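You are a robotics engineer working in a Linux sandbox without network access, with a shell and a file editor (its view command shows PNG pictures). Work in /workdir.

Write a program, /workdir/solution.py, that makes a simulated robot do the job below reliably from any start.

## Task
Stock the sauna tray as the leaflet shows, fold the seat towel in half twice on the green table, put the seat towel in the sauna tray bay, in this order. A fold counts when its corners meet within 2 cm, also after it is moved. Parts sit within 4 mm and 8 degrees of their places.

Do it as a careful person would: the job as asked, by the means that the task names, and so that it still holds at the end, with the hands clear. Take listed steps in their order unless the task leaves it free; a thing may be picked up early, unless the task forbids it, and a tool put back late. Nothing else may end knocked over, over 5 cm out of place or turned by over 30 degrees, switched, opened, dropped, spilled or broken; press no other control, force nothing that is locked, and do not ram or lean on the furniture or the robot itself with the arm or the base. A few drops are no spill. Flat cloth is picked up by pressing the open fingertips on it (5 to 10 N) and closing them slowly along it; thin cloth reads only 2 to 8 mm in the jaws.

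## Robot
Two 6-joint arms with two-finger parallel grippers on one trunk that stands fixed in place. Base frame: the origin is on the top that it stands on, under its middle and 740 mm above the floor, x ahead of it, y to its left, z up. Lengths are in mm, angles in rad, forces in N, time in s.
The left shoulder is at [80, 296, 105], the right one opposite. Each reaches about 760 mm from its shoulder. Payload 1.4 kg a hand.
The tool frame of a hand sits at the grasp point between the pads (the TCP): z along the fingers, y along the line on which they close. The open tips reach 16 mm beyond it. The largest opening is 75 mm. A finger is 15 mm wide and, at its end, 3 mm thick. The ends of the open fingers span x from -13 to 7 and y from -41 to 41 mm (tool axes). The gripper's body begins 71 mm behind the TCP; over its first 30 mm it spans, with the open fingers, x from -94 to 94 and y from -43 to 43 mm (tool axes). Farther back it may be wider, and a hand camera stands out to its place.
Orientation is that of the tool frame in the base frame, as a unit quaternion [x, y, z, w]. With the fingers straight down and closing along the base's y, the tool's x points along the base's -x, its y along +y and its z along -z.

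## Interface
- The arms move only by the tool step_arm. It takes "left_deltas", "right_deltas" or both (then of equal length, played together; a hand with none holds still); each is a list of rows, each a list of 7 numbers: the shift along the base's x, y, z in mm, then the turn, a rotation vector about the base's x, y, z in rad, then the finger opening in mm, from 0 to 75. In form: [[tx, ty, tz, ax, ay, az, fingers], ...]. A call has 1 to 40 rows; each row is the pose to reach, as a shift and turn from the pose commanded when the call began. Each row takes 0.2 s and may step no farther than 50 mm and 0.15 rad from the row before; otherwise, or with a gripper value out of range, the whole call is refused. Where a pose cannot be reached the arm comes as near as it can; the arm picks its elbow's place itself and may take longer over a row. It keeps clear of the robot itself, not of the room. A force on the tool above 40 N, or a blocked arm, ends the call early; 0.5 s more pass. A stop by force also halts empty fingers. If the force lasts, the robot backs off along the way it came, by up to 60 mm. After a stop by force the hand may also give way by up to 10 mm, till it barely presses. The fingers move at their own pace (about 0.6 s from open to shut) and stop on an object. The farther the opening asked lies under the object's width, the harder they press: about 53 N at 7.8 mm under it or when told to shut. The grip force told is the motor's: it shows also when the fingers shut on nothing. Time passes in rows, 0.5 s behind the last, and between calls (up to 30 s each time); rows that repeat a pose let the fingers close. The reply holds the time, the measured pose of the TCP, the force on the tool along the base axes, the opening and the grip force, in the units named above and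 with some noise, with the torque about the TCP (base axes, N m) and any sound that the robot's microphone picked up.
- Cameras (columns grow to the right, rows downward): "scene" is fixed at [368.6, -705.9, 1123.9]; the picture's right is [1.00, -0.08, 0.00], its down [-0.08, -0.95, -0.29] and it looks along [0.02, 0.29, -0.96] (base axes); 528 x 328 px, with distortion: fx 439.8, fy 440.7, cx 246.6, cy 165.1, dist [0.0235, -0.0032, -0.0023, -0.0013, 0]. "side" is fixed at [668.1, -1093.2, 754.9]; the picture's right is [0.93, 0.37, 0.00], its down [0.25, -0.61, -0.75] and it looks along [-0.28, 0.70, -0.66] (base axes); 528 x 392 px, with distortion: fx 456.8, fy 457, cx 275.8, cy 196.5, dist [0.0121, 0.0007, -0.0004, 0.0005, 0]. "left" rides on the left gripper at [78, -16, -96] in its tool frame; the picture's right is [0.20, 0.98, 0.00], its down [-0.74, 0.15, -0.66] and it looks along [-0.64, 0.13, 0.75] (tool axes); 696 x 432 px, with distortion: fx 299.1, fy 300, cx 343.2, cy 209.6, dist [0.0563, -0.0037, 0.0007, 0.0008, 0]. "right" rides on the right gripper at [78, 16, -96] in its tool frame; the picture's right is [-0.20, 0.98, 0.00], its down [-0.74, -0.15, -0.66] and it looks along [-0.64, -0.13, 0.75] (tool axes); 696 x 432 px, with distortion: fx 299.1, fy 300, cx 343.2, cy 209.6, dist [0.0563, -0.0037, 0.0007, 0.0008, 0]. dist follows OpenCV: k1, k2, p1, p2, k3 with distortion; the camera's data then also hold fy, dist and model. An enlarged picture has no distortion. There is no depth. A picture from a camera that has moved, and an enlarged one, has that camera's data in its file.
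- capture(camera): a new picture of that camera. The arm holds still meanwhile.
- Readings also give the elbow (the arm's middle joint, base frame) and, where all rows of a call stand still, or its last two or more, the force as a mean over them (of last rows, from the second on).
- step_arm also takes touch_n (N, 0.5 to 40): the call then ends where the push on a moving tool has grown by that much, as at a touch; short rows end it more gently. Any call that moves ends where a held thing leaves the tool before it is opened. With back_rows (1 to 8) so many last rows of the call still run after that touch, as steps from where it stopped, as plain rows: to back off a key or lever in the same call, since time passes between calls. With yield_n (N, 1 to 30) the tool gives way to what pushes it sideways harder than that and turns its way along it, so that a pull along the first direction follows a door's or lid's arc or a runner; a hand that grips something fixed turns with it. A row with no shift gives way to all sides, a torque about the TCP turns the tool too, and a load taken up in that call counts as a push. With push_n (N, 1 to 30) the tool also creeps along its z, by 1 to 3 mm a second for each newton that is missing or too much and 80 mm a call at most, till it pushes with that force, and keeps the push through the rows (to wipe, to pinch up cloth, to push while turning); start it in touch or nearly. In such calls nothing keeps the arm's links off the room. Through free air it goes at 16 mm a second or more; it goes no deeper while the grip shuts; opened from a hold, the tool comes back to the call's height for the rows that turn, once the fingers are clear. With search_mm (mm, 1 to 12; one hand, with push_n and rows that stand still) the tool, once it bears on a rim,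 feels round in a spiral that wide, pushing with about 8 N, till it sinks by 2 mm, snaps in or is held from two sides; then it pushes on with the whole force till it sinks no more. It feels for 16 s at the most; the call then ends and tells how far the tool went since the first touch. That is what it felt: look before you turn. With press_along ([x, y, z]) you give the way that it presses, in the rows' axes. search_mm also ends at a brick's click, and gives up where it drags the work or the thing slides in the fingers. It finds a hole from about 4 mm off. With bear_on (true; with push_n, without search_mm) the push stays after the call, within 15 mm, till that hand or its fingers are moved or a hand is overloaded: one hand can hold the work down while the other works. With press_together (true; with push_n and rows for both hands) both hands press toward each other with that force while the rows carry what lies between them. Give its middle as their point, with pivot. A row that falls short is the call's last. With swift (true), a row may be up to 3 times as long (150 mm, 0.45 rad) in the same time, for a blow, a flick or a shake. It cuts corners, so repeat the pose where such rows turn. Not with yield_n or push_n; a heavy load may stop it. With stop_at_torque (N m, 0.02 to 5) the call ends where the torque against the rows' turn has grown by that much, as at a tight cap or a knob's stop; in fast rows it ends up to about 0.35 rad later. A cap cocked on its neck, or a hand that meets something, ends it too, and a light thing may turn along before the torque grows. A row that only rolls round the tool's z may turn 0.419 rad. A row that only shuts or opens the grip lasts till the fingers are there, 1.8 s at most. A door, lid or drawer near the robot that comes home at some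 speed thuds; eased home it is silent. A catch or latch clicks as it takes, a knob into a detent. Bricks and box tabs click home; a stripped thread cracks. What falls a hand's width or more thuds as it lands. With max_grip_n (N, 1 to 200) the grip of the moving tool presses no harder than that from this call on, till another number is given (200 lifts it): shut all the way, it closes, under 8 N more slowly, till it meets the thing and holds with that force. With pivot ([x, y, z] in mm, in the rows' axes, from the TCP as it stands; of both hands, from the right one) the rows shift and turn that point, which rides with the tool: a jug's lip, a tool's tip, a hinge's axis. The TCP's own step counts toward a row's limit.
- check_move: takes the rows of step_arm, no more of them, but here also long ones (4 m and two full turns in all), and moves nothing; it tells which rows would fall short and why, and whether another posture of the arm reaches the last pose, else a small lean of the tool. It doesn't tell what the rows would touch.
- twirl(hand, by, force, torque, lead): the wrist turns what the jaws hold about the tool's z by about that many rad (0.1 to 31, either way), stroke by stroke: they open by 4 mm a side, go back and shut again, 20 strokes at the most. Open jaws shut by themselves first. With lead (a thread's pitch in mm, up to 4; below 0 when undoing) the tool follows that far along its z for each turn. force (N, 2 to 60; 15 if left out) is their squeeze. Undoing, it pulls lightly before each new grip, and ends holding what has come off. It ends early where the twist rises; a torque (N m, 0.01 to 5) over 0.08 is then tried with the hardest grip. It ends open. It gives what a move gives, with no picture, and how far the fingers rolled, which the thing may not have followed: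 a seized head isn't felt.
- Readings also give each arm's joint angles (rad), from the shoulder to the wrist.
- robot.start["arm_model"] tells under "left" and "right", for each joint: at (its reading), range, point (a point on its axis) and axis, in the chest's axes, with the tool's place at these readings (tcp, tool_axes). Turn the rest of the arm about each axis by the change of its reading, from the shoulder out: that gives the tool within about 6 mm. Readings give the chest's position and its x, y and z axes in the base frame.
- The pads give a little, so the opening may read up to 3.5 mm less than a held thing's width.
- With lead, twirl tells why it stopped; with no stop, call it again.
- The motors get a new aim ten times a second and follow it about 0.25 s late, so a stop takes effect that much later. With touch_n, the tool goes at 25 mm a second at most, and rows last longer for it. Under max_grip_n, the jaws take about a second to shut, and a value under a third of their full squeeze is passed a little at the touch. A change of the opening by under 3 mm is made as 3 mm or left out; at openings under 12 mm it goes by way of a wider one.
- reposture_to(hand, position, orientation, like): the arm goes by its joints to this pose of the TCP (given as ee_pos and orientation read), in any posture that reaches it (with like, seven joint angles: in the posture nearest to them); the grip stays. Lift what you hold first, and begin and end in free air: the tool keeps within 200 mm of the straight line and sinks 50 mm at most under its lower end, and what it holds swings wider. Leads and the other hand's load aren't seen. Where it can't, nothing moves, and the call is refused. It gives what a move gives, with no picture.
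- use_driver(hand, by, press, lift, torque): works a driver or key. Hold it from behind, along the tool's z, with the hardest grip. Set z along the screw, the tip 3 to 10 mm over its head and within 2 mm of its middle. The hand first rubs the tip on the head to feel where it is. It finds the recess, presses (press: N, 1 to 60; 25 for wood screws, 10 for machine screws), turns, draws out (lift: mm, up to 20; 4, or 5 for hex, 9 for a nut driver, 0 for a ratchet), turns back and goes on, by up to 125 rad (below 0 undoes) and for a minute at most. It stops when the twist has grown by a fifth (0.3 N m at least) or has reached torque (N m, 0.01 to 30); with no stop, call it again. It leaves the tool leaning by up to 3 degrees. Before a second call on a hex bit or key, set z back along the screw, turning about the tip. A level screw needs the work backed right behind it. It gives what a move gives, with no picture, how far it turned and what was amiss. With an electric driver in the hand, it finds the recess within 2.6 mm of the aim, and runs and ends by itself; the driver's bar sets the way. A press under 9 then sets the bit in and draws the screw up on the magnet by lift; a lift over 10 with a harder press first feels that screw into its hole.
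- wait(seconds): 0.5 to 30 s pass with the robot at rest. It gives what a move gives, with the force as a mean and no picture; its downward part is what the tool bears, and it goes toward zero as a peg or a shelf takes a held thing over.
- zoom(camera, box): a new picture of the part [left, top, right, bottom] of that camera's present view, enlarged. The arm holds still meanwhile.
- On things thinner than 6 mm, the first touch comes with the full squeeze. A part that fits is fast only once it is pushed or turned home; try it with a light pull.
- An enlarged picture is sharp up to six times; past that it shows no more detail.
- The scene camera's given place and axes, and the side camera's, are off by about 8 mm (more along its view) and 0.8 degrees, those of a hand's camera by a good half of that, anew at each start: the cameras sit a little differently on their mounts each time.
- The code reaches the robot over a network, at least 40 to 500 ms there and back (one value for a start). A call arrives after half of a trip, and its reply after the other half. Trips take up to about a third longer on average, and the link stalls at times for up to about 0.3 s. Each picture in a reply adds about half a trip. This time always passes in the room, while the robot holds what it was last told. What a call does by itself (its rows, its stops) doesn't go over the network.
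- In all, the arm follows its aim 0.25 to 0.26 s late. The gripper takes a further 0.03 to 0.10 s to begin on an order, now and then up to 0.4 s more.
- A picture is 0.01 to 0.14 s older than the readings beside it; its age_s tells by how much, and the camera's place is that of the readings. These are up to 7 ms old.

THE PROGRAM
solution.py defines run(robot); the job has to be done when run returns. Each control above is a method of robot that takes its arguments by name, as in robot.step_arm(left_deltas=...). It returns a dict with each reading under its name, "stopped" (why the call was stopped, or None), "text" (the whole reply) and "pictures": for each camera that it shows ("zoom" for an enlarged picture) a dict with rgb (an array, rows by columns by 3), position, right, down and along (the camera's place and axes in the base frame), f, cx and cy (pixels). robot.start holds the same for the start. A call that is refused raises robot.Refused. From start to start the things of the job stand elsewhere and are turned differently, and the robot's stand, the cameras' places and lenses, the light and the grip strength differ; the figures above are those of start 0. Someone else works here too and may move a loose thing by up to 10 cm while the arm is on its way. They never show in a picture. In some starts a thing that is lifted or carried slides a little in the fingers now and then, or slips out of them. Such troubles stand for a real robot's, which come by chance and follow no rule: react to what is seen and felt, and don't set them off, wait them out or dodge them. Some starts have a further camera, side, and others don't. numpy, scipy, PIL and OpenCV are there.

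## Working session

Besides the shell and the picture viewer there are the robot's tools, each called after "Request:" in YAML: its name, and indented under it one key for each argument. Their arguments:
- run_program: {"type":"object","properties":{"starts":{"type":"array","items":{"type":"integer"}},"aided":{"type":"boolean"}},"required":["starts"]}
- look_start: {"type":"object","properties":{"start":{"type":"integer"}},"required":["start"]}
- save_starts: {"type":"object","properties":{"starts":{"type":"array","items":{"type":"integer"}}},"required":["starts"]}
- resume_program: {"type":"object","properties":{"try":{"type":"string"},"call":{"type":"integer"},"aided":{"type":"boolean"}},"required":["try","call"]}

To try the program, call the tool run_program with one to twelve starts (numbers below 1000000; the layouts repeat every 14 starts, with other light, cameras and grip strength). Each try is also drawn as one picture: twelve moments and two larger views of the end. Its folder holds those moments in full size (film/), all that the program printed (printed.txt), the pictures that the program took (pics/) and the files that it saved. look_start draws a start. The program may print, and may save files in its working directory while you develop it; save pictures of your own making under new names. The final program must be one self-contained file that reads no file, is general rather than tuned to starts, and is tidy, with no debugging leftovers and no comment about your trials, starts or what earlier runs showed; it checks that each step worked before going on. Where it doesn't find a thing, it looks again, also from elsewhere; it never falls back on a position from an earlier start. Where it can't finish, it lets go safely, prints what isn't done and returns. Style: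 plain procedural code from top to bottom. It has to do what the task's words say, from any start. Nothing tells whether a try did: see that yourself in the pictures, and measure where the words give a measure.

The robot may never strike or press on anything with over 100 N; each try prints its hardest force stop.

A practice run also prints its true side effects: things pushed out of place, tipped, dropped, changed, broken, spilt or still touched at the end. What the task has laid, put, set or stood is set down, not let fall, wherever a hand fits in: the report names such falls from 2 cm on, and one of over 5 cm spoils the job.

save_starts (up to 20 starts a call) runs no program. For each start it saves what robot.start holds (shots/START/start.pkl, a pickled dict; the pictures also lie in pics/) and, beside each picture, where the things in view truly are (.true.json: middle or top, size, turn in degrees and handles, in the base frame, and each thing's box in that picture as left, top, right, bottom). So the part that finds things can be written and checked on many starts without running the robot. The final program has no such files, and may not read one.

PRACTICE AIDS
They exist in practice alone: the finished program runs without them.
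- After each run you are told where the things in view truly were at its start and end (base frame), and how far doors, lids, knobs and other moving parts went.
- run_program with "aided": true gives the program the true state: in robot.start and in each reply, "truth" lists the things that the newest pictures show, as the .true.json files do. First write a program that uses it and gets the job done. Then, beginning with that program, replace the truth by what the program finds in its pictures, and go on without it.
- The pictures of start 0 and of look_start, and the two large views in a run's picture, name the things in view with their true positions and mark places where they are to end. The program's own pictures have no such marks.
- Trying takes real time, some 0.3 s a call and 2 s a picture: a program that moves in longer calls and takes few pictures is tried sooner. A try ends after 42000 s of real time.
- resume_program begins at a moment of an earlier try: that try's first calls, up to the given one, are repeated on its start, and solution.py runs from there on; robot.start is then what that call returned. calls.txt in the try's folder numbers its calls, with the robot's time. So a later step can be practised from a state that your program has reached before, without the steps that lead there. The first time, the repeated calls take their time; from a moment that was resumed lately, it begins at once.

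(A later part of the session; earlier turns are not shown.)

```bash
cd /workdir; wc -l dev/src/*.py; cat dev/src/95_folding.py
```

```text
   127 dev/src/10_geometry.py
    28 dev/src/15_body.py
   144 dev/src/20_things.py
   265 dev/src/30_vision.py
   164 dev/src/40_arms.py
   168 dev/src/50_planning.py
   405 dev/src/60_survey.py
   195 dev/src/70_grasps.py
   406 dev/src/80_stocking.py
   311 dev/src/90_cloth.py
   206 dev/src/92_spreading.py
   175 dev/src/95_folding.py
    54 dev/src/99_run.py
  2648 total


# ---------------------------------------------------------------- folding the towel

MIRROR_X, MIRROR_Y = np.diag([-1.0, 1, 1, 1]), np.diag([1.0, -1, 1, 1])
PACKET = TOWEL_SIDES / 2
# Round the second fold, the inner layer gains twice this on the outer one; the first fold shares that out to both its ends.
GAIN = 12


def take_edge(job, corners, yaws):
    """Pinch a corner with each hand in turn, at headings that are given in the edge's frame, and better the corners by the closer looks.

    On a short edge the left hand leans back to make room. Gives the edge's frame and the grips in it.
    """
    ahead = heading(edge_frame(corners)[:3, 0])
    plans = {"left": take_tip(job, "left", corners["left"], ahead + yaws["left"])}
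    if span(corners) < 250:
        draw(job, {"left": [shift(0, 0, 5) @ turning("left", plans["left"].grip, 0.25, 0.5)]}, 10)
    plans["right"] = take_tip(job, "right", corners["right"], ahead + yaws["right"], corners["right"].layers)
    corners.update({hand: plan.tip for hand, plan in plans.items()})
    frame = edge_frame(corners)
    return frame, {hand: inv(frame) @ plan.grip for hand, plan in plans.items()}


def widened(grips, more):
    return {hand: shift(0, -SIDE[hand] * more / 2, 0) @ grip for hand, grip in grips.items()}


def move_edge(job, grips, frames, step=22):
    draw(job, {hand: frames @ grip for hand, grip in grips.items()}, step)


def sight_corners(job, frame, corners):
    """Better the corners at the frame's near end by what each hand's own camera sees."""
    for hand in SIDE:
        corner = corners_of(towel_outline(job, [look(job, hand)]), frame, -1)[hand]
        if corner.square or corner.merit > (corners[hand].merit if hand in corners else -0.3):
            corners[hand] = corner


def turning(hand, grip, share, tilt):
    """The grip turned a share of the way to facing the other hand, and tipped by tilt or more, both about the fingertips."""
    tips, tilt = grip @ shift(0, 0, TIP_LENGTH), np.maximum(tilt + np.arcsin(grip[2, 0]), 0)
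    yaw = share * (SIDE[hand] * np.pi / 2 - heading(-grip[:3, 0]))
    return shift(*tips[:3, 3]) @ turn(2, yaw) @ shift(*-tips[:3, 3]) @ tips @ turn(1, -tilt) @ shift(0, 0, -TIP_LENGTH)


def first_fold(job, corners):
    """Hang the towel by its short edge, lay its lower half across the bench, and bring the edge back over it."""
    picked, grips = take_edge(job, corners, {"left": -2.5, "right": -1.4})
    grips = widened({**grips, "left": turning("left", grips["left"], 0, 0.2)}, 4)
    start, lower = job.bench @ shift(PACKET[0] - 15, 16, 0) @ turn(2, np.pi / 2 - 0.06), {}
    move_edge(job, grips, picked @ shift([20, 40, 30], 0, [90, 220, 400]))
    move_edge(job, grips, blend(picked @ shift(30, 0, 400), start @ shift(-110, -40, 400), 3)[1:], 16)
    move_edge(job, grips, start @ shift([-80, 40, 210], [-35, 0, 0], [360, 335, 190]), 16)
    sight_corners(job, start, lower)
    move_edge(job, grips, start @ shift([60], 0, [80]), 16)
    sight_corners(job, start, lower)
    if len(lower) < 2 or abs(span(lower) - TOWEL_SIDES[0]) > 22:
        raise Trouble("the towel's lower corners do not lie flat")
    grips = widened({**grips, "left": turning("left", grips["left"], 0, 0.35)}, np.clip(span(lower) - span(corners), -16, 6))
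    end = edge_frame(lower) @ shift(1.5, -GAIN, 3 * TOWEL_THICKNESS) @ turn(2, -0.025)
    move_edge(job, grips, end @ shift([30, 0], 0, [30, 13]), 10)
    move_edge(job, grips, end[None], 5)
    let_down(job, {hand: start[:3, :3] @ [1, SIDE[hand], 0] for hand in SIDE})


def swayed(grip, angle):
    return grip @ shift(0, 0, TIP_LENGTH) @ turn(0, angle) @ shift(0, 0, -TIP_LENGTH)


def stroke_out(job, hand, outward):
    """Open the fingers outward, and stroke the packet's upturned edge flat with the inner one, as far as there is room."""
    lengths = np.linspace(5, 55, 11)
    openings, drops = np.interp(lengths, [0, 20, 35, 55], [4, 44, 44, 26]), np.interp(lengths, [20, 30], [0, -6])
    path = within_reach(job, hand, shift(*np.outer(outward[:2], lengths), drops) @ tool_now(job, hand))
    count = max(np.cumprod(own_clearance(job, hand, path, 40, solids_but(job))[0] > 3).sum(), 3)
    play(job, {hand: path[:count]}, {hand: openings[:count]})
    glide(job, {hand: [shift(0, 0, 50) @ tool_now(job, hand)]}, 14)


def lower_corner(job, end):
    """A frame that stands about at the strip's far right corner, shifted to where the right hand's camera sees that."""
    view = look(job, "right")
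    points = apply(inv(end), unproject(view, np.argwhere(towel_mask(job, view)[0])[:, ::-1], 1.6 * TOWEL_THICKNESS))[:, :2]
    points = points[norm(points, axis=1) < 40]
    return end @ shift(*points[(points @ [1, -0.5]).argmax()], 0)


def second_fold(job, near, far):
    """Turn the near half of the strip over onto the far half; the hands turn with the corners, to their own mirror image.

    The right hand's fingers close along the strip, so that its two layers go round the fold without slack.
    Both hands draw the fold taut, towards the lower corner as the right one's camera sees it; that one lets go last.
    """
    picked, grips = take_edge(job, near, {"left": -2.45, "right": np.pi / 2})
    grips, beside = widened(grips, -6), shift(-5, span(near) / 2 - 9, 0)
    end = shift(*far["right"].point[:2], 0) @ turn(2, heading(far["right"].point - near["right"].point))
    arc = np.array([[0.28, 0.66, 1], [0, 0, 0], [0.24, 0.62, 0.77]])
    turned = {"left": turning("left", grips["left"], np.array([0.35, 0.65, 1]), np.array([0.5, 0.55, 0.6])),
              "right": swayed(grips["right"], [-0.1, -0.25, -0.25])}
    rising = {hand: shift(*arc * (PACKET[0] - grip[0, 3])) @ turned[hand] for hand, grip in grips.items()}
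    draw(job, {hand: [*picked @ poses, end @ beside @ MIRROR_X @ poses[1] @ MIRROR_Y] for hand, poses in rising.items()}, 16)
    grips = {"left": shift(0, 5, 0) @ turning("left", grips["left"], 0, 0.38), "right": turned["right"][-1]}
    grips = {hand: MIRROR_X @ grip @ MIRROR_Y for hand, grip in grips.items()}
    move_edge(job, grips, end @ beside @ shift([-58, -36], 0, [70, 54]), 14)
    for stops in (shift([-15, -6], 0, [46, 30]), shift([-2], 0, 23)):
        end = lower_corner(job, end)
        move_edge(job, grips, end @ beside @ stops, 5)
    let_down(job, {"left": end[:3, :3] @ [-1, -1, 0]})
    end = lower_corner(job, end)
    move_edge(job, {"right": grips["right"]}, end @ beside @ shift([-1], 0, 23), 4)
    stroke_out(job, "right", end[:3, 0])


def inspect_fold(job):
    """The near and far corners of the folded towel, if they make a rectangle of the right size."""
    for edge in towel_outlines(job, 2 * job.folds):
        near, far = corners_of(edge, job.bench, -1), corners_of(edge, job.bench, 1)
        sides = np.array([[norm(far[hand].point - near[hand].point) for hand in SIDE], [span(near), span(far)]])
        if abs(sides.T - TOWEL_SIDES / [job.folds, 2]).max() < 24:
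            ahead = turn(2, heading(far["right"].point - near["right"].point))[:3, :3]
            for hand, side in SIDE.items():
                near[hand].inward, far[hand].inward = unit(grid([1, -1], [side], [0])) @ ahead.T
            return near, far
    job.folds = 0
    raise Trouble("the fold is not even")


def fold_towel(job):
    """Make the folds that the towel still lacks. Gives the corner at which its own corners meet."""
    if job.folds == 0:
        first_fold(job, spread(job))
        job.folds = 1
    if job.folds == 1:
        second_fold(job, *inspect_fold(job))
        job.folds = 2
    return inspect_fold(job)[1]["right"]


def check_bay(job):
    """See that the towel covers as much of the bay as it should when folded, and leaves the walls free."""
    view = look(job, "scene", around(TRAY, job.tray, 40))
    cloth = np.float32(view.colour[..., 1] - view.colour[..., 0] > -0.42)
    floor = grid(*np.outer(BAY_SIZE, np.linspace(-0.49, 0.49, 40)), [20]) + [*BAY_MIDDLE, 0]
    rim = edge_rectangle(*BAY_MIDDLE, TRAY_SIZE[2], *np.add(BAY_SIZE, 4), 5)[:, :3]
    covered = sample(cloth, project(view, apply(job.tray, floor))).mean()
    overhung = sample(cv2.erode(cloth, np.ones((7, 7))), project(view, apply(job.tray, rim[rim[:, 1] > -50]))).mean()
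    if not 0.8 < covered * np.prod(BAY_SIZE) / PACKET.prod() < 1.5 or overhung > 0.15:
        raise Trouble("the towel does not lie squarely in the bay")


def pat(job, hand):
    """Press flat the corner that a hand has just let down."""
    above = tool_now(job, hand)
    press_down(job, hand, shift(0, 0, -62) @ above, 14)
    glide(job, {hand: [above]})


def stow(job, corner):
    """Scoop up the corner where the folded towel's layers end, and draw it over the bay's wall to its opposite corner."""
    check_tray(job)
    plan = take_tip(job, "right", corner, heading(corner.inward) - 0.75 * np.pi, 4)
    picked = shift(*plan.tip.point[:2], 0) @ turn(2, heading(plan.tip.inward) - 0.75 * np.pi)
    place = job.tray @ shift(*BAY_MIDDLE + PACKET * [0.5, -0.5] - [14, 2], TRAY_FLOOR)
    grip = inv(picked) @ plan.grip
    move_edge(job, {"right": grip}, picked @ shift([0], -10, 30), 8)
    grip = tool_at((grip @ shift(0, 0, TIP_LENGTH))[:3, 3] * [1, 1, 0], heading(-grip[:3, 0]), STOW_TILT) @ shift(0, 0, -TIP_LENGTH)
    move_edge(job, {"right": grip}, np.array([picked @ shift(40, -40, 110), *place @ shift([-150, -50], [160, 48], [130, 70])]), 14)
    move_edge(job, {"right": grip}, place @ shift([0], 0, 4 * TOWEL_THICKNESS), 8)
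    let_down(job, {"right": place[:3, 1]})
    pat(job, "right")
    park(job, "right")
    check_bay(job)
```

```bash
cd /workdir; cat dev/src/92_spreading.py
```

```text
# ---------------------------------------------------------------- spreading the towel

# Where over the desk the towel hangs, the left hand's heading there, and the rolls that a hand may take on the way.
HANG_X, HANG_Z, HANG_YAW = 75, 410, -1.05
ROLLS = np.linspace(-1.9, 1.9, 13)


def desk_place(job, hand):
    return (inv(job.desk) @ tool_now(job, hand))[:3, 3]


def half_span(job):
    return norm(desk_place(job, "left") - desk_place(job, "right")) / 2


def pull(job):
    """The force that draws the hands together."""
    return np.subtract(job.reading["right_force"], job.reading["left_force"]) @ job.desk[:3, 1] / 2


def edge_frame(tips):
    """The frame on the table midway between the left and right hand's tips; x is square to the edge, ahead of the hands."""
    left, right = tips["left"].point, tips["right"].point
    return shift(*(left + right)[:2] / 2, 0) @ turn(2, heading(left - right) - np.pi / 2)


def corners_of(edge, frame, end):
    """For each hand, the outline's corner on its side, at the frame's near end (-1) or far end (1)."""
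    return {hand: farthest(edge, frame[:3, :3] @ [end, -SIDE[hand], 0]) for hand in SIDE}


def span(tips):
    return norm(tips["left"].point - tips["right"].point)


def unlike_hem(edge, tips, first, second):
    """How unlike a short edge of the towel the outline is, from one of its tips on to another."""
    steps = [(tip.index - first.index) % len(edge) for tip in (second, *tips)]
    return min(abs(2 * steps[0] - TOWEL_SIDES[0]) / 25, 2) + 0.8 * min(sum(0 < step < steps[0] for step in steps), 2)


def hoist_costs(job, places):
    """The ways to lift the towel from each hand's place to where it hangs, in steps at which the hands may roll.

    Gives each hand's poses by step and roll, and what the best way on costs by step and both hands' rolls.
    """
    flat = {hand: complex(*apply(inv(job.desk), place[None])[0, :2]) for hand, place in places.items()}
    middle, share = np.mean(list(flat.values())) + 1e-6, np.clip(np.arange(-2, 13) / 12, 0, 1)
    poses, own, bodies = {}, dict.fromkeys(SIDE, np.zeros((1, 1))), {hand: np.vstack(body_now(job, hand))[None, None] for hand in SIDE}
    for hand, place in places.items():
        offset = flat[hand] - middle
        way = middle + share * (HANG_X - middle) + offset * (-SIDE[hand] * 1j * min(abs(offset), 125) / offset) ** share
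        points = apply(job.desk, np.c_[way.real, way.imag, np.linspace(place[2] + 35, HANG_Z, len(share))])[:, None]
        yaws = heading(points - arm_foot(hand)) + ROLLS
        poses[hand] = tool_at(points, yaws, 0)
        room, bodies[hand] = own_clearance(job, hand, within_reach(job, hand, poses[hand]), 5, solids_but(job))
        astray = yaws - heading(job.desk[:3, 0]) + SIDE[hand] * HANG_YAW
        own[hand] = np.maximum(12 - room, 0) ** 2 + astray ** 2 * (0.1 + 100 * (share[:, None] == 1))
    bodies = [np.broadcast_to(body, (len(share), *body.shape[1:])) for body in bodies.values()]
    between = np.array([apart(left[:, None], right) for left, right in zip(*bodies)])
    costs = own["left"][:, :, None] + own["right"][:, None] + np.maximum(ARM_GAP + 16 - between, 0) ** 2
    for step in reversed(range(len(share) - 1)):
        costs[step] += cv2.erode(costs[step + 1], None)
    return poses, costs


def nearest_roll(poses, tool):
    return (poses[0, :, :3, 1] @ tool[:3, 1]).argmax()


def hoist(job, hands):
    """Lift the towel till it hangs from the hands, which roll on the way so as to keep apart."""
    poses, costs = hoist_costs(job, {hand: tool_now(job, hand)[:3, 3] for hand in hands})
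    rolls = [[nearest_roll(poses[hand], tool_now(job, hand)) if hand in hands else 0 for hand in SIDE]]
    cells = np.argwhere(costs[0] >= 0)
    for cost in costs[1:]:
        rolls.append(cells[np.where(abs(cells - rolls[-1]).max(1) < 2, cost.ravel(), np.inf).argmin()])
    draw(job, {hand: poses[hand][np.arange(len(costs)), roll] for hand, roll in zip(SIDE, np.transpose(rolls)) if hand in hands}, 30)


def pinches_in_reach(job, hand, edge, tips):
    """For each tip at or close to which the hand has room to pinch: the tip, what it is worth, and the ways to pinch it."""
    for tip in tips:
        merit = 0.3 * tip.merit - sum(norm((tip.point - place)[:2]) < 55 for place in job.shunned)
        for aside in (0, 14, -14, 24, -24):
            with suppress(Trouble):
                spot = corner_at(edge, (tip.index + aside) % len(edge))
                plans = plan_pinches(job, hand, spot, across(spot.inward), 31)
                if plans[0].score > 0:
                    yield tip, merit - 0.02 * abs(aside) + job.rng.uniform(0, 0.3), plans
                    break


def best_together(job, lefts, rights):
    """The score of the best two of these pinches from which the hands can lift the towel, and the two."""
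    poses, costs = hoist_costs(job, {plan.hand: plan.poses[-1, :3, 3] for plan in (lefts[0], rights[0])})
    rolls, bodies = [], []
    for hand, plans in zip(SIDE, (lefts, rights)):
        rolls.append([nearest_roll(poses[hand], plan.poses[-1]) for plan in plans])
        tools = shift(0, 0, [0, 60 * (hand == "right")]) @ [plan.poses[[-1, 0]] for plan in plans]
        bodies.append(own_clearance(job, hand, joints_for(job, hand, tools), 40, [])[1].reshape(len(plans), -1, 4))
    cost = costs[0][np.ix_(*rolls)] + 3 * np.maximum(ARM_GAP + 16 - apart(bodies[0][:, None], bodies[1]), 0) ** 2
    scores = 0.07 * np.add.outer([plan.score for plan in lefts], [plan.score for plan in rights]) - cost / 200
    i, j = np.unravel_index(scores.argmax(), scores.shape)
    return scores[i, j], [lefts[i], rights[j]]


def choose_pinches(job, edge):
    """A pinch for each hand, most likely at the two ends of a short edge; or for one hand if no two can be made."""
    found, pairs = tips_of(edge), []
    options = {hand: list(pinches_in_reach(job, hand, edge, found[:8])) for hand in SIDE}
    choices = [(merit + 0.07 * plans[0].score - 5, plans[:1]) for hand in SIDE for _, merit, plans in options[hand]]
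    for (left, left_merit, lefts), (right, right_merit, rights) in product(*options.values()):
        tips = {"left": lefts[0].tip, "right": rights[0].tip}
        askew = np.arccos(edge_frame(tips)[:3, 0] @ job.desk[:3, 0])
        unlike = min(unlike_hem(edge, found, left, right), unlike_hem(edge, found, right, left))
        if span(tips) > 170 and askew < 2:
            pairs.append((left_merit + right_merit - 0.2 * askew - unlike, lefts, rights))
    for merit, lefts, rights in sorted(pairs, key=lambda pair: -pair[0])[:8]:
        score, plans = best_together(job, lefts, rights)
        choices.append((merit + score, plans))
    if not choices:
        raise Trouble("the towel lies out of reach")
    return max(choices, key=lambda choice: choice[0])[1]


def stretch(job):
    """Part the hands till the cloth that hangs from them holds them back. Gives half their distance."""
    lags, slack = [], pull(job)
    while half_span(job) < 250 and pull(job) < slack + 6 and (len(lags) < 2 or lags[-1] < 7):
        wanted = half_span(job) + 14
        sweep(job, abreast(SIDE, wanted, [(HANG_X, HANG_Z, 0)]), 8)
        lags.append(wanted - half_span(job))
    sweep(job, abreast(SIDE, half_span(job) - sum(lags[-2:]) - 6, [(HANG_X, HANG_Z, 0)]))
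    return half_span(job)


def abreast(hands, half, stops):
    """The ways of hands that go side by side, at twice half apart, through stops of x, z and tilt."""
    return {hand: np.array([(x, -SIDE[hand] * half, z, -SIDE[hand] * HANG_YAW, tilt) for x, z, tilt in stops]) for hand in hands}


def trails(job, hands):
    """Whether the towel's lower end covers the table behind the hands, in its full width."""
    places = apply(job.desk, grid(np.arange(160, 241, 10), np.arange(-120, 121, 10), [0]))
    return sum(sample(np.float32(view.bare), project(view, places)).mean() for view in (look(job, hand) for hand in hands)) < 0.15


def lay_out(job, hands):
    """Let the towel hang from the hands, and draw it away from the robot so that its lower part trails on the table.

    The length for which there is no room goes into a pleat, and the held edge comes to lie flat beyond that.
    If it is longer than a short edge, it is laid aside, so that the towel's right edge can be taken next.
    A towel that hangs doubled is too short to trail; it is drawn out from lower down, to be taken elsewhere next.
    """
    hoist(job, hands)
    half, job.shunned = min(stretch(job), 175) if len(hands) == 2 else 0, []
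    sweep(job, abreast(hands, half, [(HANG_X, 385, 0), (190, 335, 0), (275, 285, 0)]))
    ways = abreast(hands, half, [(285, 200, 0.1), (220, 90, 0.2), (235, 50, 0.3), (290, 34, 0.3)])
    if 2 * half > TOWEL_SIDES[0]:
        ways["left"][:, :2] = [(240, 200), (170, 220), (140, 225), (130, 230)]
        ways["right"][:, :2] = [(275, -90), (255, 20), (250, 45), (250, 60)]
    elif half < 125 or not trails(job, hands):
        ways = abreast(hands, half, [(HANG_X, 270, 0), (HANG_X, 200, 0), (150, 130, 0), (240, 70, 0.2), (300, 34, 0.3)])
        job.shunned = [apply(job.desk, way[:, :3])[-1] for way in ways.values()]
    sweep(job, ways)
    let_down(job, {hand: job.desk[:3, :3] @ [-1, SIDE[hand], 0] for hand in hands})


def free_hands(job, lifted=45):
    """Lay out what the hands have lifted of the towel so high, with one hand if both can't; let go, and park the arms."""
    hands = sorted((hand for hand in SIDE if tool_now(job, hand)[2, 3] > lifted), key=lambda hand: gap(job, hand))
    for count in (2, 1, 0, 0):
        hands = [hand for hand in hands if holds_cloth(job, hand)][:count]
        for step, hand in product((release, park), SIDE):
            job.arms[hand].sheets = 1
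            if hand not in hands:
                with suppress(Trouble):
                    step(job, hand)
        if hands:
            with suppress(Trouble):
                lay_out(job, hands)


def spread(job):
    """Lay the towel out till a short edge lies straight, with both its corners flat, towards the robot. Gives the corners."""
    for attempt in range(7):
        for edge in islice(towel_outlines(job), 2):
            corners = corners_of(edge, job.desk, -1)
            hem = inv(job.desk) @ edge_frame(corners)
            if (attempt and all(corner.square and corner.runs.min() > 50 for corner in corners.values())
                    and abs(span(corners) - TOWEL_SIDES[0]) < 18 and hem[0, 0] > 0.9 and hem[0, 3] < 160):
                return corners
        try:
            plans = choose_pinches(job, edge)
            for plan in plans:
                job.shunned.append(plan.tip.point)
                take_tip(job, plan.hand, plan.tip, plan.yaw, crumpled=True)
                job.shunned.pop()
            lay_out(job, [plan.hand for plan in plans])
        except Trouble as trouble:
            print(f"Trying again: {trouble}.")
            free_hands(job, 0 if attempt % 3 == 2 else 120)
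    raise Trouble("the towel would not lie flat")
```

```bash
cd /workdir; cat dev/src/90_cloth.py
```

```text
# ---------------------------------------------------------------- seeing the towel

TOWEL_SIDES, TOWEL_THICKNESS = np.array([335.0, 390.0]), 5.0


def towel_outline(job, views, layers=1):
    """The outline that all the views allow the towel, anticlockwise: rows 2 mm apart of x, y, z and if it is a true edge."""
    origin, size, maps = np.array([-150, -750]), (950, 1150), []
    for view in views:
        mask, blind = towel_mask(job, view)
        masks = 255 * np.dstack([mask | blind, blind, cv2.dilate(blind, np.ones((9, 9)), borderValue=1)])
        for height in (0.3, layers + 0.3):
            plane = view.lens @ (inv(view.pose) @ shift(*origin, height * TOWEL_THICKNESS))[:3, [0, 1, 3]]
            maps.append(cv2.warpPerspective(masks, plane, size, flags=cv2.WARP_INVERSE_MAP | cv2.INTER_LINEAR, borderValue=(255,) * 3) > 127)
    possible, blind, doubtful = np.moveaxis(np.all(maps, 0), 2, 0)
    outlines = cv2.findContours(np.uint8(patches(possible & ~blind, 3) > 0), cv2.RETR_EXTERNAL, cv2.CHAIN_APPROX_NONE)[0]
    cells = max(outlines, key=cv2.contourArea, default=np.zeros((0, 1, 2)))[::-1, 0]
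    if len(cells) < 80:
        raise Trouble("the towel is not to be seen")
    rows = np.c_[cv2.blur(np.float32(cells), (1, 3)) + origin, np.full(len(cells), layers * TOWEL_THICKNESS), ~doubtful[cells[:, 1], cells[:, 0]]]
    along = np.r_[0, np.cumsum(norm(np.diff(rows[:, :2], axis=0), axis=1))]
    return np.stack([np.interp(np.arange(0, along[-1], 2), along, column) for column in rows.T], 1)


def corner_at(edge, index):
    """The corner near a point of the outline: its place, its two edges' directions, and how far each runs straight."""
    lines, runs = [], []
    for way in (-1, 1):
        rows = edge[(index + way * np.arange(6, 110)) % len(edge)]
        dx, dy, x, y = cv2.fitLine(np.float32(rows[:20, :2]), cv2.DIST_HUBER, 0, 0.01, 0.01)[:, 0]
        start, direction = np.array([x, y, rows[0, 2]]), np.array([dx, dy, 0]) * np.sign((rows[19] - rows[0])[:2] @ [dx, dy])
        off = norm(np.cross(rows[:, :3] - start, direction), axis=1)
        lines.append((start, direction))
        runs.append(12 + 2 * np.cumprod((off < 3 + 0.2 * np.arange(len(rows))) & (rows[:, 3] > 0.5)).sum())
    (a, along_a), (b, along_b) = lines
    point = a + along_a * np.linalg.lstsq(np.c_[along_a, -along_b], b - a, rcond=None)[0][0]
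    inward = unit(np.cross([0, 0, 1], edge[(index + 14) % len(edge), :3] - edge[index - 14, :3]))
    square = abs(along_a @ along_b) < 0.35 and norm(point - edge[index, :3]) < 12 and min(runs) > 35
    return SimpleNamespace(point=point if square else edge[index, :3], index=index, square=square, runs=np.array(runs),
                           layers=round(point[2] / TOWEL_THICKNESS), edges=np.array([along_a, along_b]),
                           inward=unit(along_a + along_b) if square else inward,
                           merit=square - 2 * abs(along_a @ along_b) + min(*runs, 80) / 80)


def farthest(edge, direction):
    """The corner that sticks out most in a direction."""
    return corner_at(edge, np.where(edge[:, 3] > 0.5, edge[:, :3] @ direction, -np.inf).argmax())


def tips_of(edge):
    """The corners of the outline, the most like a corner of the towel's own first."""
    back, ahead = unit(edge[:, :3] - np.roll(edge, 12, 0)[:, :3]), unit(np.roll(edge, -12, 0)[:, :3] - edge[:, :3])
    bend = np.arctan2(np.cross(back, ahead)[:, 2], (back * ahead).sum(1))
    peaks = np.flatnonzero((bend > 0.7) & (bend == np.max([np.roll(bend, k) for k in range(-15, 16)], 0)) & (edge[:, 3] > 0.5))
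    return sorted((corner_at(edge, index) for index in peaks), key=lambda tip: -tip.merit)


# ---------------------------------------------------------------- handling cloth

YAW_PLAY = np.array([0, 0.15, -0.15, 0.3, -0.3])
# The least opening that the shut fingers read with so many sheets of the towel between them.
LEAST_GAP = {1: 1.0, 2: 3.0, 4: 8.3}
# The hand reaches the bay only when tipped so far. It takes the folded towel at the same tilt, so as not to shear the layers.
STOW_TILT = 0.3


def within_reach(job, hand, poses, leans=np.arange(0, 1.8, 0.02)):
    """Joint readings for the poses, each tipped outward as far as it takes to reach it."""
    places = poses[..., None, :3, 3]
    outward = shift(*np.moveaxis(places, -1, 0)) @ turn(2, heading(places - arm_foot(hand)))
    q = joints_for(job, hand, outward @ turn(1, -leans) @ inv(outward) @ poses[..., None, :, :])
    first = np.minimum(joint_room(q, 4), np.interp(places[..., 2], [250, 400], [0.08, 0.14])).argmax(-1)
    return np.take_along_axis(q, first[..., None, None], -2)[..., 0, :]


def overlook(job, hand, points):
    """Take a hand's camera to where it sees as many of the points as it can, from as steeply above as it can."""
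    near = np.clip(0.7 * norm(np.ptp(points, axis=0)), 220, 380)
    postures = viewpoints(job, hand, points.mean(0), near, near + 240, points)
    score = outlook(true_links(job, hand, postures)[3] @ mount(job, hand), points) - 0.03 * abs(postures - joints_now(job, hand)).sum(1)
    travel(job, hand, postures[(score + job.rng.uniform(0, 0.05, len(score))).argmax()], 14)


def roomiest(job, xs, ys, yaws, stops, enough):
    """Of these frames on the table, one near the middle in which the hands have enough room at their stops.

    A stop gives x, y, z, heading, tilt and sway.
    """
    places, room = grid(xs, ys, yaws), enough
    frames = shift(places[:, 0], places[:, 1], 0) @ turn(2, places[:, 2])
    for hand in SIDE:
        for *point, yaw, tilt, sway in stops[hand]:
            q = within_reach(job, hand, frames @ tool_at(point, yaw, tilt) @ turn(0, sway), np.arange(0, 0.3, 0.03))
            room = np.minimum(room, own_clearance(job, hand, q, 30, solids_but(job))[0])
    return frames[(room - abs(places - places.mean(0)) @ [0.1, 0.1, 30]).argmax()]


def press_down(job, hand, pose, opening):
    """Bring the open fingers down to about this pose, till they press on what lies there."""
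    follow(job, {hand: straight(job, hand, shift(0, 0, 32) @ pose, shift(0, 0, 14) @ pose)}, 10, {hand: opening})
    settle(job, hand, shift(0, 0, 14) @ pose, 1.5, 2)
    for rows in (8, 4, 4, 4):
        height = tool_now(job, hand)[2, 3]
        set_fingers(job, hand, [opening] * rows, **PRESS)
        if height - tool_now(job, hand)[2, 3] < 1.5:
            break


def feel_table(job, hand, places):
    """Touch the table at one of the places that the hand's camera shows to be bare, and correct the arm's height by that."""
    overlook(job, hand, places)
    view = look(job, hand)
    note_room(job, view)
    bare = sample(cv2.blur(np.float32(likeness(view, "table") > 0.6) * (1 - view.hidden), (41, 41)), project(view, places)[:, None])[:, 0]
    poses = tool_at(places + [0, 0, TIP_LENGTH], heading(places - arm_foot(hand)), 0)
    above = joints_for(job, hand, shift(0, 0, 45) @ poses)
    best = (300 * bare + np.minimum(clearance(job, hand, above, 14, solids_but(job)), 40) - 0.1 * norm(places - places.mean(0), axis=1)).argmax()
    travel(job, hand, above[best])
    press_down(job, hand, poses[best], 14)
    job.arms[hand].errors[8] -= np.clip(tool_now(job, hand)[2, 3] - TIP_LENGTH, -9, 9)
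    follow(job, {hand: straight(job, hand, shift(0, 0, 70) @ poses[best])})


def prepare_desk(job):
    """Look round the table in front of the robot, learn the left arm's errors, and choose where to work.

    The towel is spread on the desk, and folded on the bench; the x of both frames points away from the robot.
    """
    overlook(job, "right", places_round((300, 120), 150, 150))
    note_room(job, look(job, "right"))
    calibrate_left(job, np.array([330, -150, 0]))
    job.wall_foot = job.wall_foot[::4]
    feel_table(job, "left", places_round((200, 70), 120, 20))
    job.towel = None
    place_frames(job)


def place_frames(job):
    job.desk = roomiest(job, np.arange(130, 171, 10), np.arange(-160, -79, 10), [0.1, 0.2, 0.3],
                        {"left": [(70, 150, 16, -2.5, 0, 0), (310, 170, 40, -1.05, 0.3, 0)],
                         "right": [(70, -150, 16, -1.4, 0, 0), (310, -170, 40, 1.05, 0.3, 0)]}, 15)
    job.bench = roomiest(job, np.arange(80, 161, 8), np.arange(-160, -79, 8), np.arange(-0.55, -0.24, 0.05),
                         {"left": [(24, 26, 34, -0.93, 0.35, -0.16), (24, 177, 23, -2.3, 0.47, -0.36),
                                   (315, 190, 45, -0.55, 0.38, 0.3), (305, 207, 111, -0.55, 0.38, 0.3)],
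                          "right": [(-20, 22, 64, 1.57, 0.1, 0.1), (55, 23, 40, 1.57, 0.2, 0.27), (325, 35, 40, 1.57, 0.2, -0.07)]}, 30)


def holds_cloth(job, hand, sheets=1):
    return LEAST_GAP[sheets] < gap(job, hand) < 35 and job.arms[hand].opening == 0


def glide(job, goals, step=22):
    """Move along straight lines through each hand's poses, if there is room."""
    paths, bodies = {}, {hand: np.vstack(body_now(job, hand))[None] for hand in SIDE}
    for hand, poses in goals.items():
        corners = [tool_now(job, hand), *poses]
        paths[hand] = within_reach(job, hand, np.vstack([blend(a, b, 8) for a, b in zip(corners, corners[1:])]))
        room, bodies[hand] = own_clearance(job, hand, paths[hand], gap(job, hand), solids_but(job))
        room = np.minimum(room, (bodies[hand][..., 2] - bodies[hand][..., 3]).min(-1))
        if room.min() < min(room[0], 0) - 3:
            raise Trouble(f"no room for the {hand} arm to move the towel")
    between = apart(bodies["left"], bodies["right"])
    if between.min() < -ARM_GAP:
        raise Trouble("the arms would meet")
    follow(job, paths, step)


def draw(job, goals, step=22):
    """Glide with the cloth in the fingers."""
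    glide(job, goals, step)
    if not all(holds_cloth(job, hand, job.arms[hand].sheets) for hand in goals):
        raise Trouble("the towel slipped out of the fingers")


def sweep(job, ways, step=22):
    """Take the cloth through each hand's stops: x, y, z, heading and tilt in the desk's frame."""
    draw(job, {hand: job.desk @ tool_at(stops[:, :3], *stops[:, 3:].T) for hand, stops in ways.items()}, step)


def plan_pinches(job, hand, tip, yaws, depth, further=0, pleat=0):
    """Ways to pinch the cloth so deep inside a tip of its outline, the best first; the first headings are liked best.

    The inner fingertip pins the cloth. The outer one runs along the table and scoops the edge up against it,
    for which the hand leans more as the fingers close. The pin may lie further along the closing line, or up on a pleat.
    """
    pressed = 2.7 * tip.layers + pleat
    openings = np.r_[np.linspace(min(depth + further + 20, 75), 13 + tip.layers, 7 + 2 * tip.layers), 2.5 * tip.layers][:, None]
    sway = np.minimum(pressed / openings, 0.16 * tip.layers + pleat / 40)
    rank, tilt = grid(np.arange(len(yaws)), np.arange(0, 0.81, 0.1)).T
    pins = tool_at((tip.point + depth * tip.inward) * [1, 1, 0], np.take(yaws, rank.astype(int)), tilt)
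    side = np.sign(pins[:, :3, 1] @ tip.inward)
    poses = shift(0, 0, pressed + 7 * np.sin(tilt)) @ pins @ shift(0, side * further, 0) @ turn(0, -side * sway)
    poses = poses @ shift(0, -side * openings / 2, -TIP_LENGTH)
    q = joints_for(job, hand, shift(0, 0, [[8], [45], [8]]) @ poses[[0, 0, -1]])
    room = np.min([clearance(job, hand, postures, opening, solids_but(job))
                   for postures, opening in zip(q, [openings[0, 0], 75, openings[-1, 0]])], 0)
    score = np.where(room > 0, np.minimum(room, 6) - 8 * abs(tilt - STOW_TILT * (tip.layers == 4)) - 0.7 * rank, -np.inf)
    if not np.isfinite(score.max()):
        raise Trouble(f"the {hand} hand has no room to pinch the towel")
    order = best_few(score, len(score))
    return [SimpleNamespace(hand=hand, tip=tip, yaw=yaws[int(rank[i])], poses=poses[:, i], openings=openings[:, 0], score=score[i])
            for i in order[np.sort(np.unique(rank[order], return_index=True)[1])]]


def across(direction):
    """Headings at which the fingers close about along a direction, the truest first."""
    return heading(direction) + grid([0, -0.35, 0.35, -0.7, 0.7], [-np.pi / 2, np.pi / 2]).sum(1)


def pinch(job, plan):
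    """Press the open fingertips on the cloth and close them along it.

    The plan gains the grip: the pose in which the shut fingers stand on the cloth as it lay.
    """
    hand, start = plan.hand, plan.poses[0]
    press_down(job, hand, start, plan.openings[0])
    plan.grip = shift(*(tool_now(job, hand) - start)[:2, 3], 0) @ plan.poses[-1]
    play(job, {hand: reachable(job, hand, plan.poses[:-1] @ inv(start) @ tool_now(job, hand))}, {hand: plan.openings[:-1]}, **PRESS)
    play(job, {hand: reachable(job, hand, plan.poses[[-1] * 3] @ inv(plan.poses[-2]) @ tool_now(job, hand))}, {hand: 0}, max_grip_n=200)
    if job.reading[hand + "_grasp_force"] < 32:
        for force in (40, 200):
            set_fingers(job, hand, [0], max_grip_n=force)


def let_down(job, inwards):
    """Open the fingers outward, clear of the lower layers, so that the corners fall flat; then lift the hands off."""
    openings, poses = np.linspace(14, 44, 4), {}
    for hand, inward in inwards.items():
        tool = tool_now(job, hand)
        way = -np.sign(inward @ tool[:3, 1]) * tool[:3, 1]
        poses[hand] = shift(*np.outer(way * [1, 1, -1] + [0, 0, 0.15], (openings - 4) / 2)) @ tool
    play(job, {hand: within_reach(job, hand, path) for hand, path in poses.items()}, dict.fromkeys(inwards, openings))
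    glide(job, {hand: [shift(0, 0, 45) @ path[-1] @ shift(0, 0, -20)] for hand, path in poses.items()}, 14)


def release(job, hand):
    """Lower any cloth in the fingers to the table, open them and lift them off."""
    tool = tool_now(job, hand)
    if holds_cloth(job, hand) and tool[2, 3] > 45:
        with suppress(Trouble):
            glide(job, {hand: [tool_at([*tool[:2, 3], 32 + ground(job, tool[:3, 3])], heading(tool[:3, 1]) - np.pi / 2, 0)]}, 14)
    if job.arms[hand].opening < 20:
        set_fingers(job, hand, [20, 30, 40])
    if tool_now(job, hand)[2, 3] < 80:
        follow(job, {hand: within_reach(job, hand, shift(0, 0, np.arange(0, 76, 15)) @ tool_now(job, hand))}, 15)


def towel_outlines(job, layers=1):
    """Outlines of the towel by the scene camera, then with one hand's camera added after the other, then by these alone."""
    for hand in SIDE:
        park(job, hand)
    views = [view_towel(job)]
    for hand in ("right", "left"):
        edge = towel_outline(job, views, layers)
        yield edge
        overlook(job, hand, edge[::20, :3] + 20 * unit(edge[::20, :3] - edge[:, :3].mean(0)))
        views.append(look(job, hand))
        note_room(job, views[-1])
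        park(job, hand)
    yield towel_outline(job, views, layers)
    yield towel_outline(job, views[1:], layers)


def nearby_tip(job, hand, tip, layers):
    """A tip of the towel as the camera of a hand that stands close to it sees it."""
    edge = towel_outline(job, [look(job, hand)], layers)
    away = norm(edge[:, :3] - tip.point, axis=1)
    closer = corner_at(edge, np.where((edge[:, 3] > 0.5) & (away < 55), edge[:, :3] @ tip.inward + 0.25 * away, np.inf).argmin())
    if away[closer.index] > 45:
        raise Trouble("the towel is no longer where it was")
    if layers > 1:
        closer.inward = tip.inward
    return closer if closer.square or not tip.square or edge[away < 25, 3].all() else tip


def closer_look(job, hand, tip, yaw):
    """Take a hand, from above, to where it could pinch a tip of the towel. Gives the tip as its camera sees it from there."""
    if not holds_cloth(job, OTHER[hand]):
        park(job, OTHER[hand])
    way = within_reach(job, hand, shift(0, 0, [45, 60, 75, 90, 105]) @ plan_pinches(job, hand, tip, yaw + YAW_PLAY, 33)[0].poses[0])
    room = clearance(job, hand, way, 75, solids_but(job))
    way = way[:np.cumprod(room > min(room[0], 15) - 1).sum()]
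    travel(job, hand, way[-1], 75)
    follow(job, {hand: np.vstack([joints_now(job, hand), way[::-1]])})
    return nearby_tip(job, hand, tip, tip.layers)


def feel_pleat(job, plan, depth):
    """Press on the outer fingertip, then on the inner one. Gives how much higher the cloth bears that than flat cloth would."""
    heights = []
    for pleat in (9, -2.7):
        press_down(job, plan.hand, plan_pinches(job, plan.hand, plan.tip, plan.yaw + YAW_PLAY, depth, 0, pleat)[0].poses[0], plan.openings[0])
        heights.append(apply(tool_now(job, plan.hand), grid([0], plan.openings[0] * np.array([-0.5, 0.5]), [TIP_LENGTH]))[:, 2].min())
    return np.clip(heights[1] - heights[0] - 2, 0, 9)


def take_tip(job, hand, tip, yaw, sheets=1, crumpled=False):
    """Pinch the towel by a tip of its outline, till so many sheets are felt in the fingers. Gives the plan that worked."""
    for depth in np.array([26, 33, 40]) + 5 * tip.layers:
        tip = closer_look(job, hand, tip, yaw)
        plan = plan_pinches(job, hand, tip, yaw + YAW_PLAY, depth, 21 * (sheets > 1))[0]
        if crumpled:
            plan = plan_pinches(job, hand, tip, plan.yaw + YAW_PLAY, depth, 0, feel_pleat(job, plan, depth))[0]
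        pinch(job, plan)
        if holds_cloth(job, hand, sheets):
            job.arms[hand].sheets = min(sheets, 2)
            return plan
        release(job, hand)
    raise Trouble("the fingers missed the towel")
```

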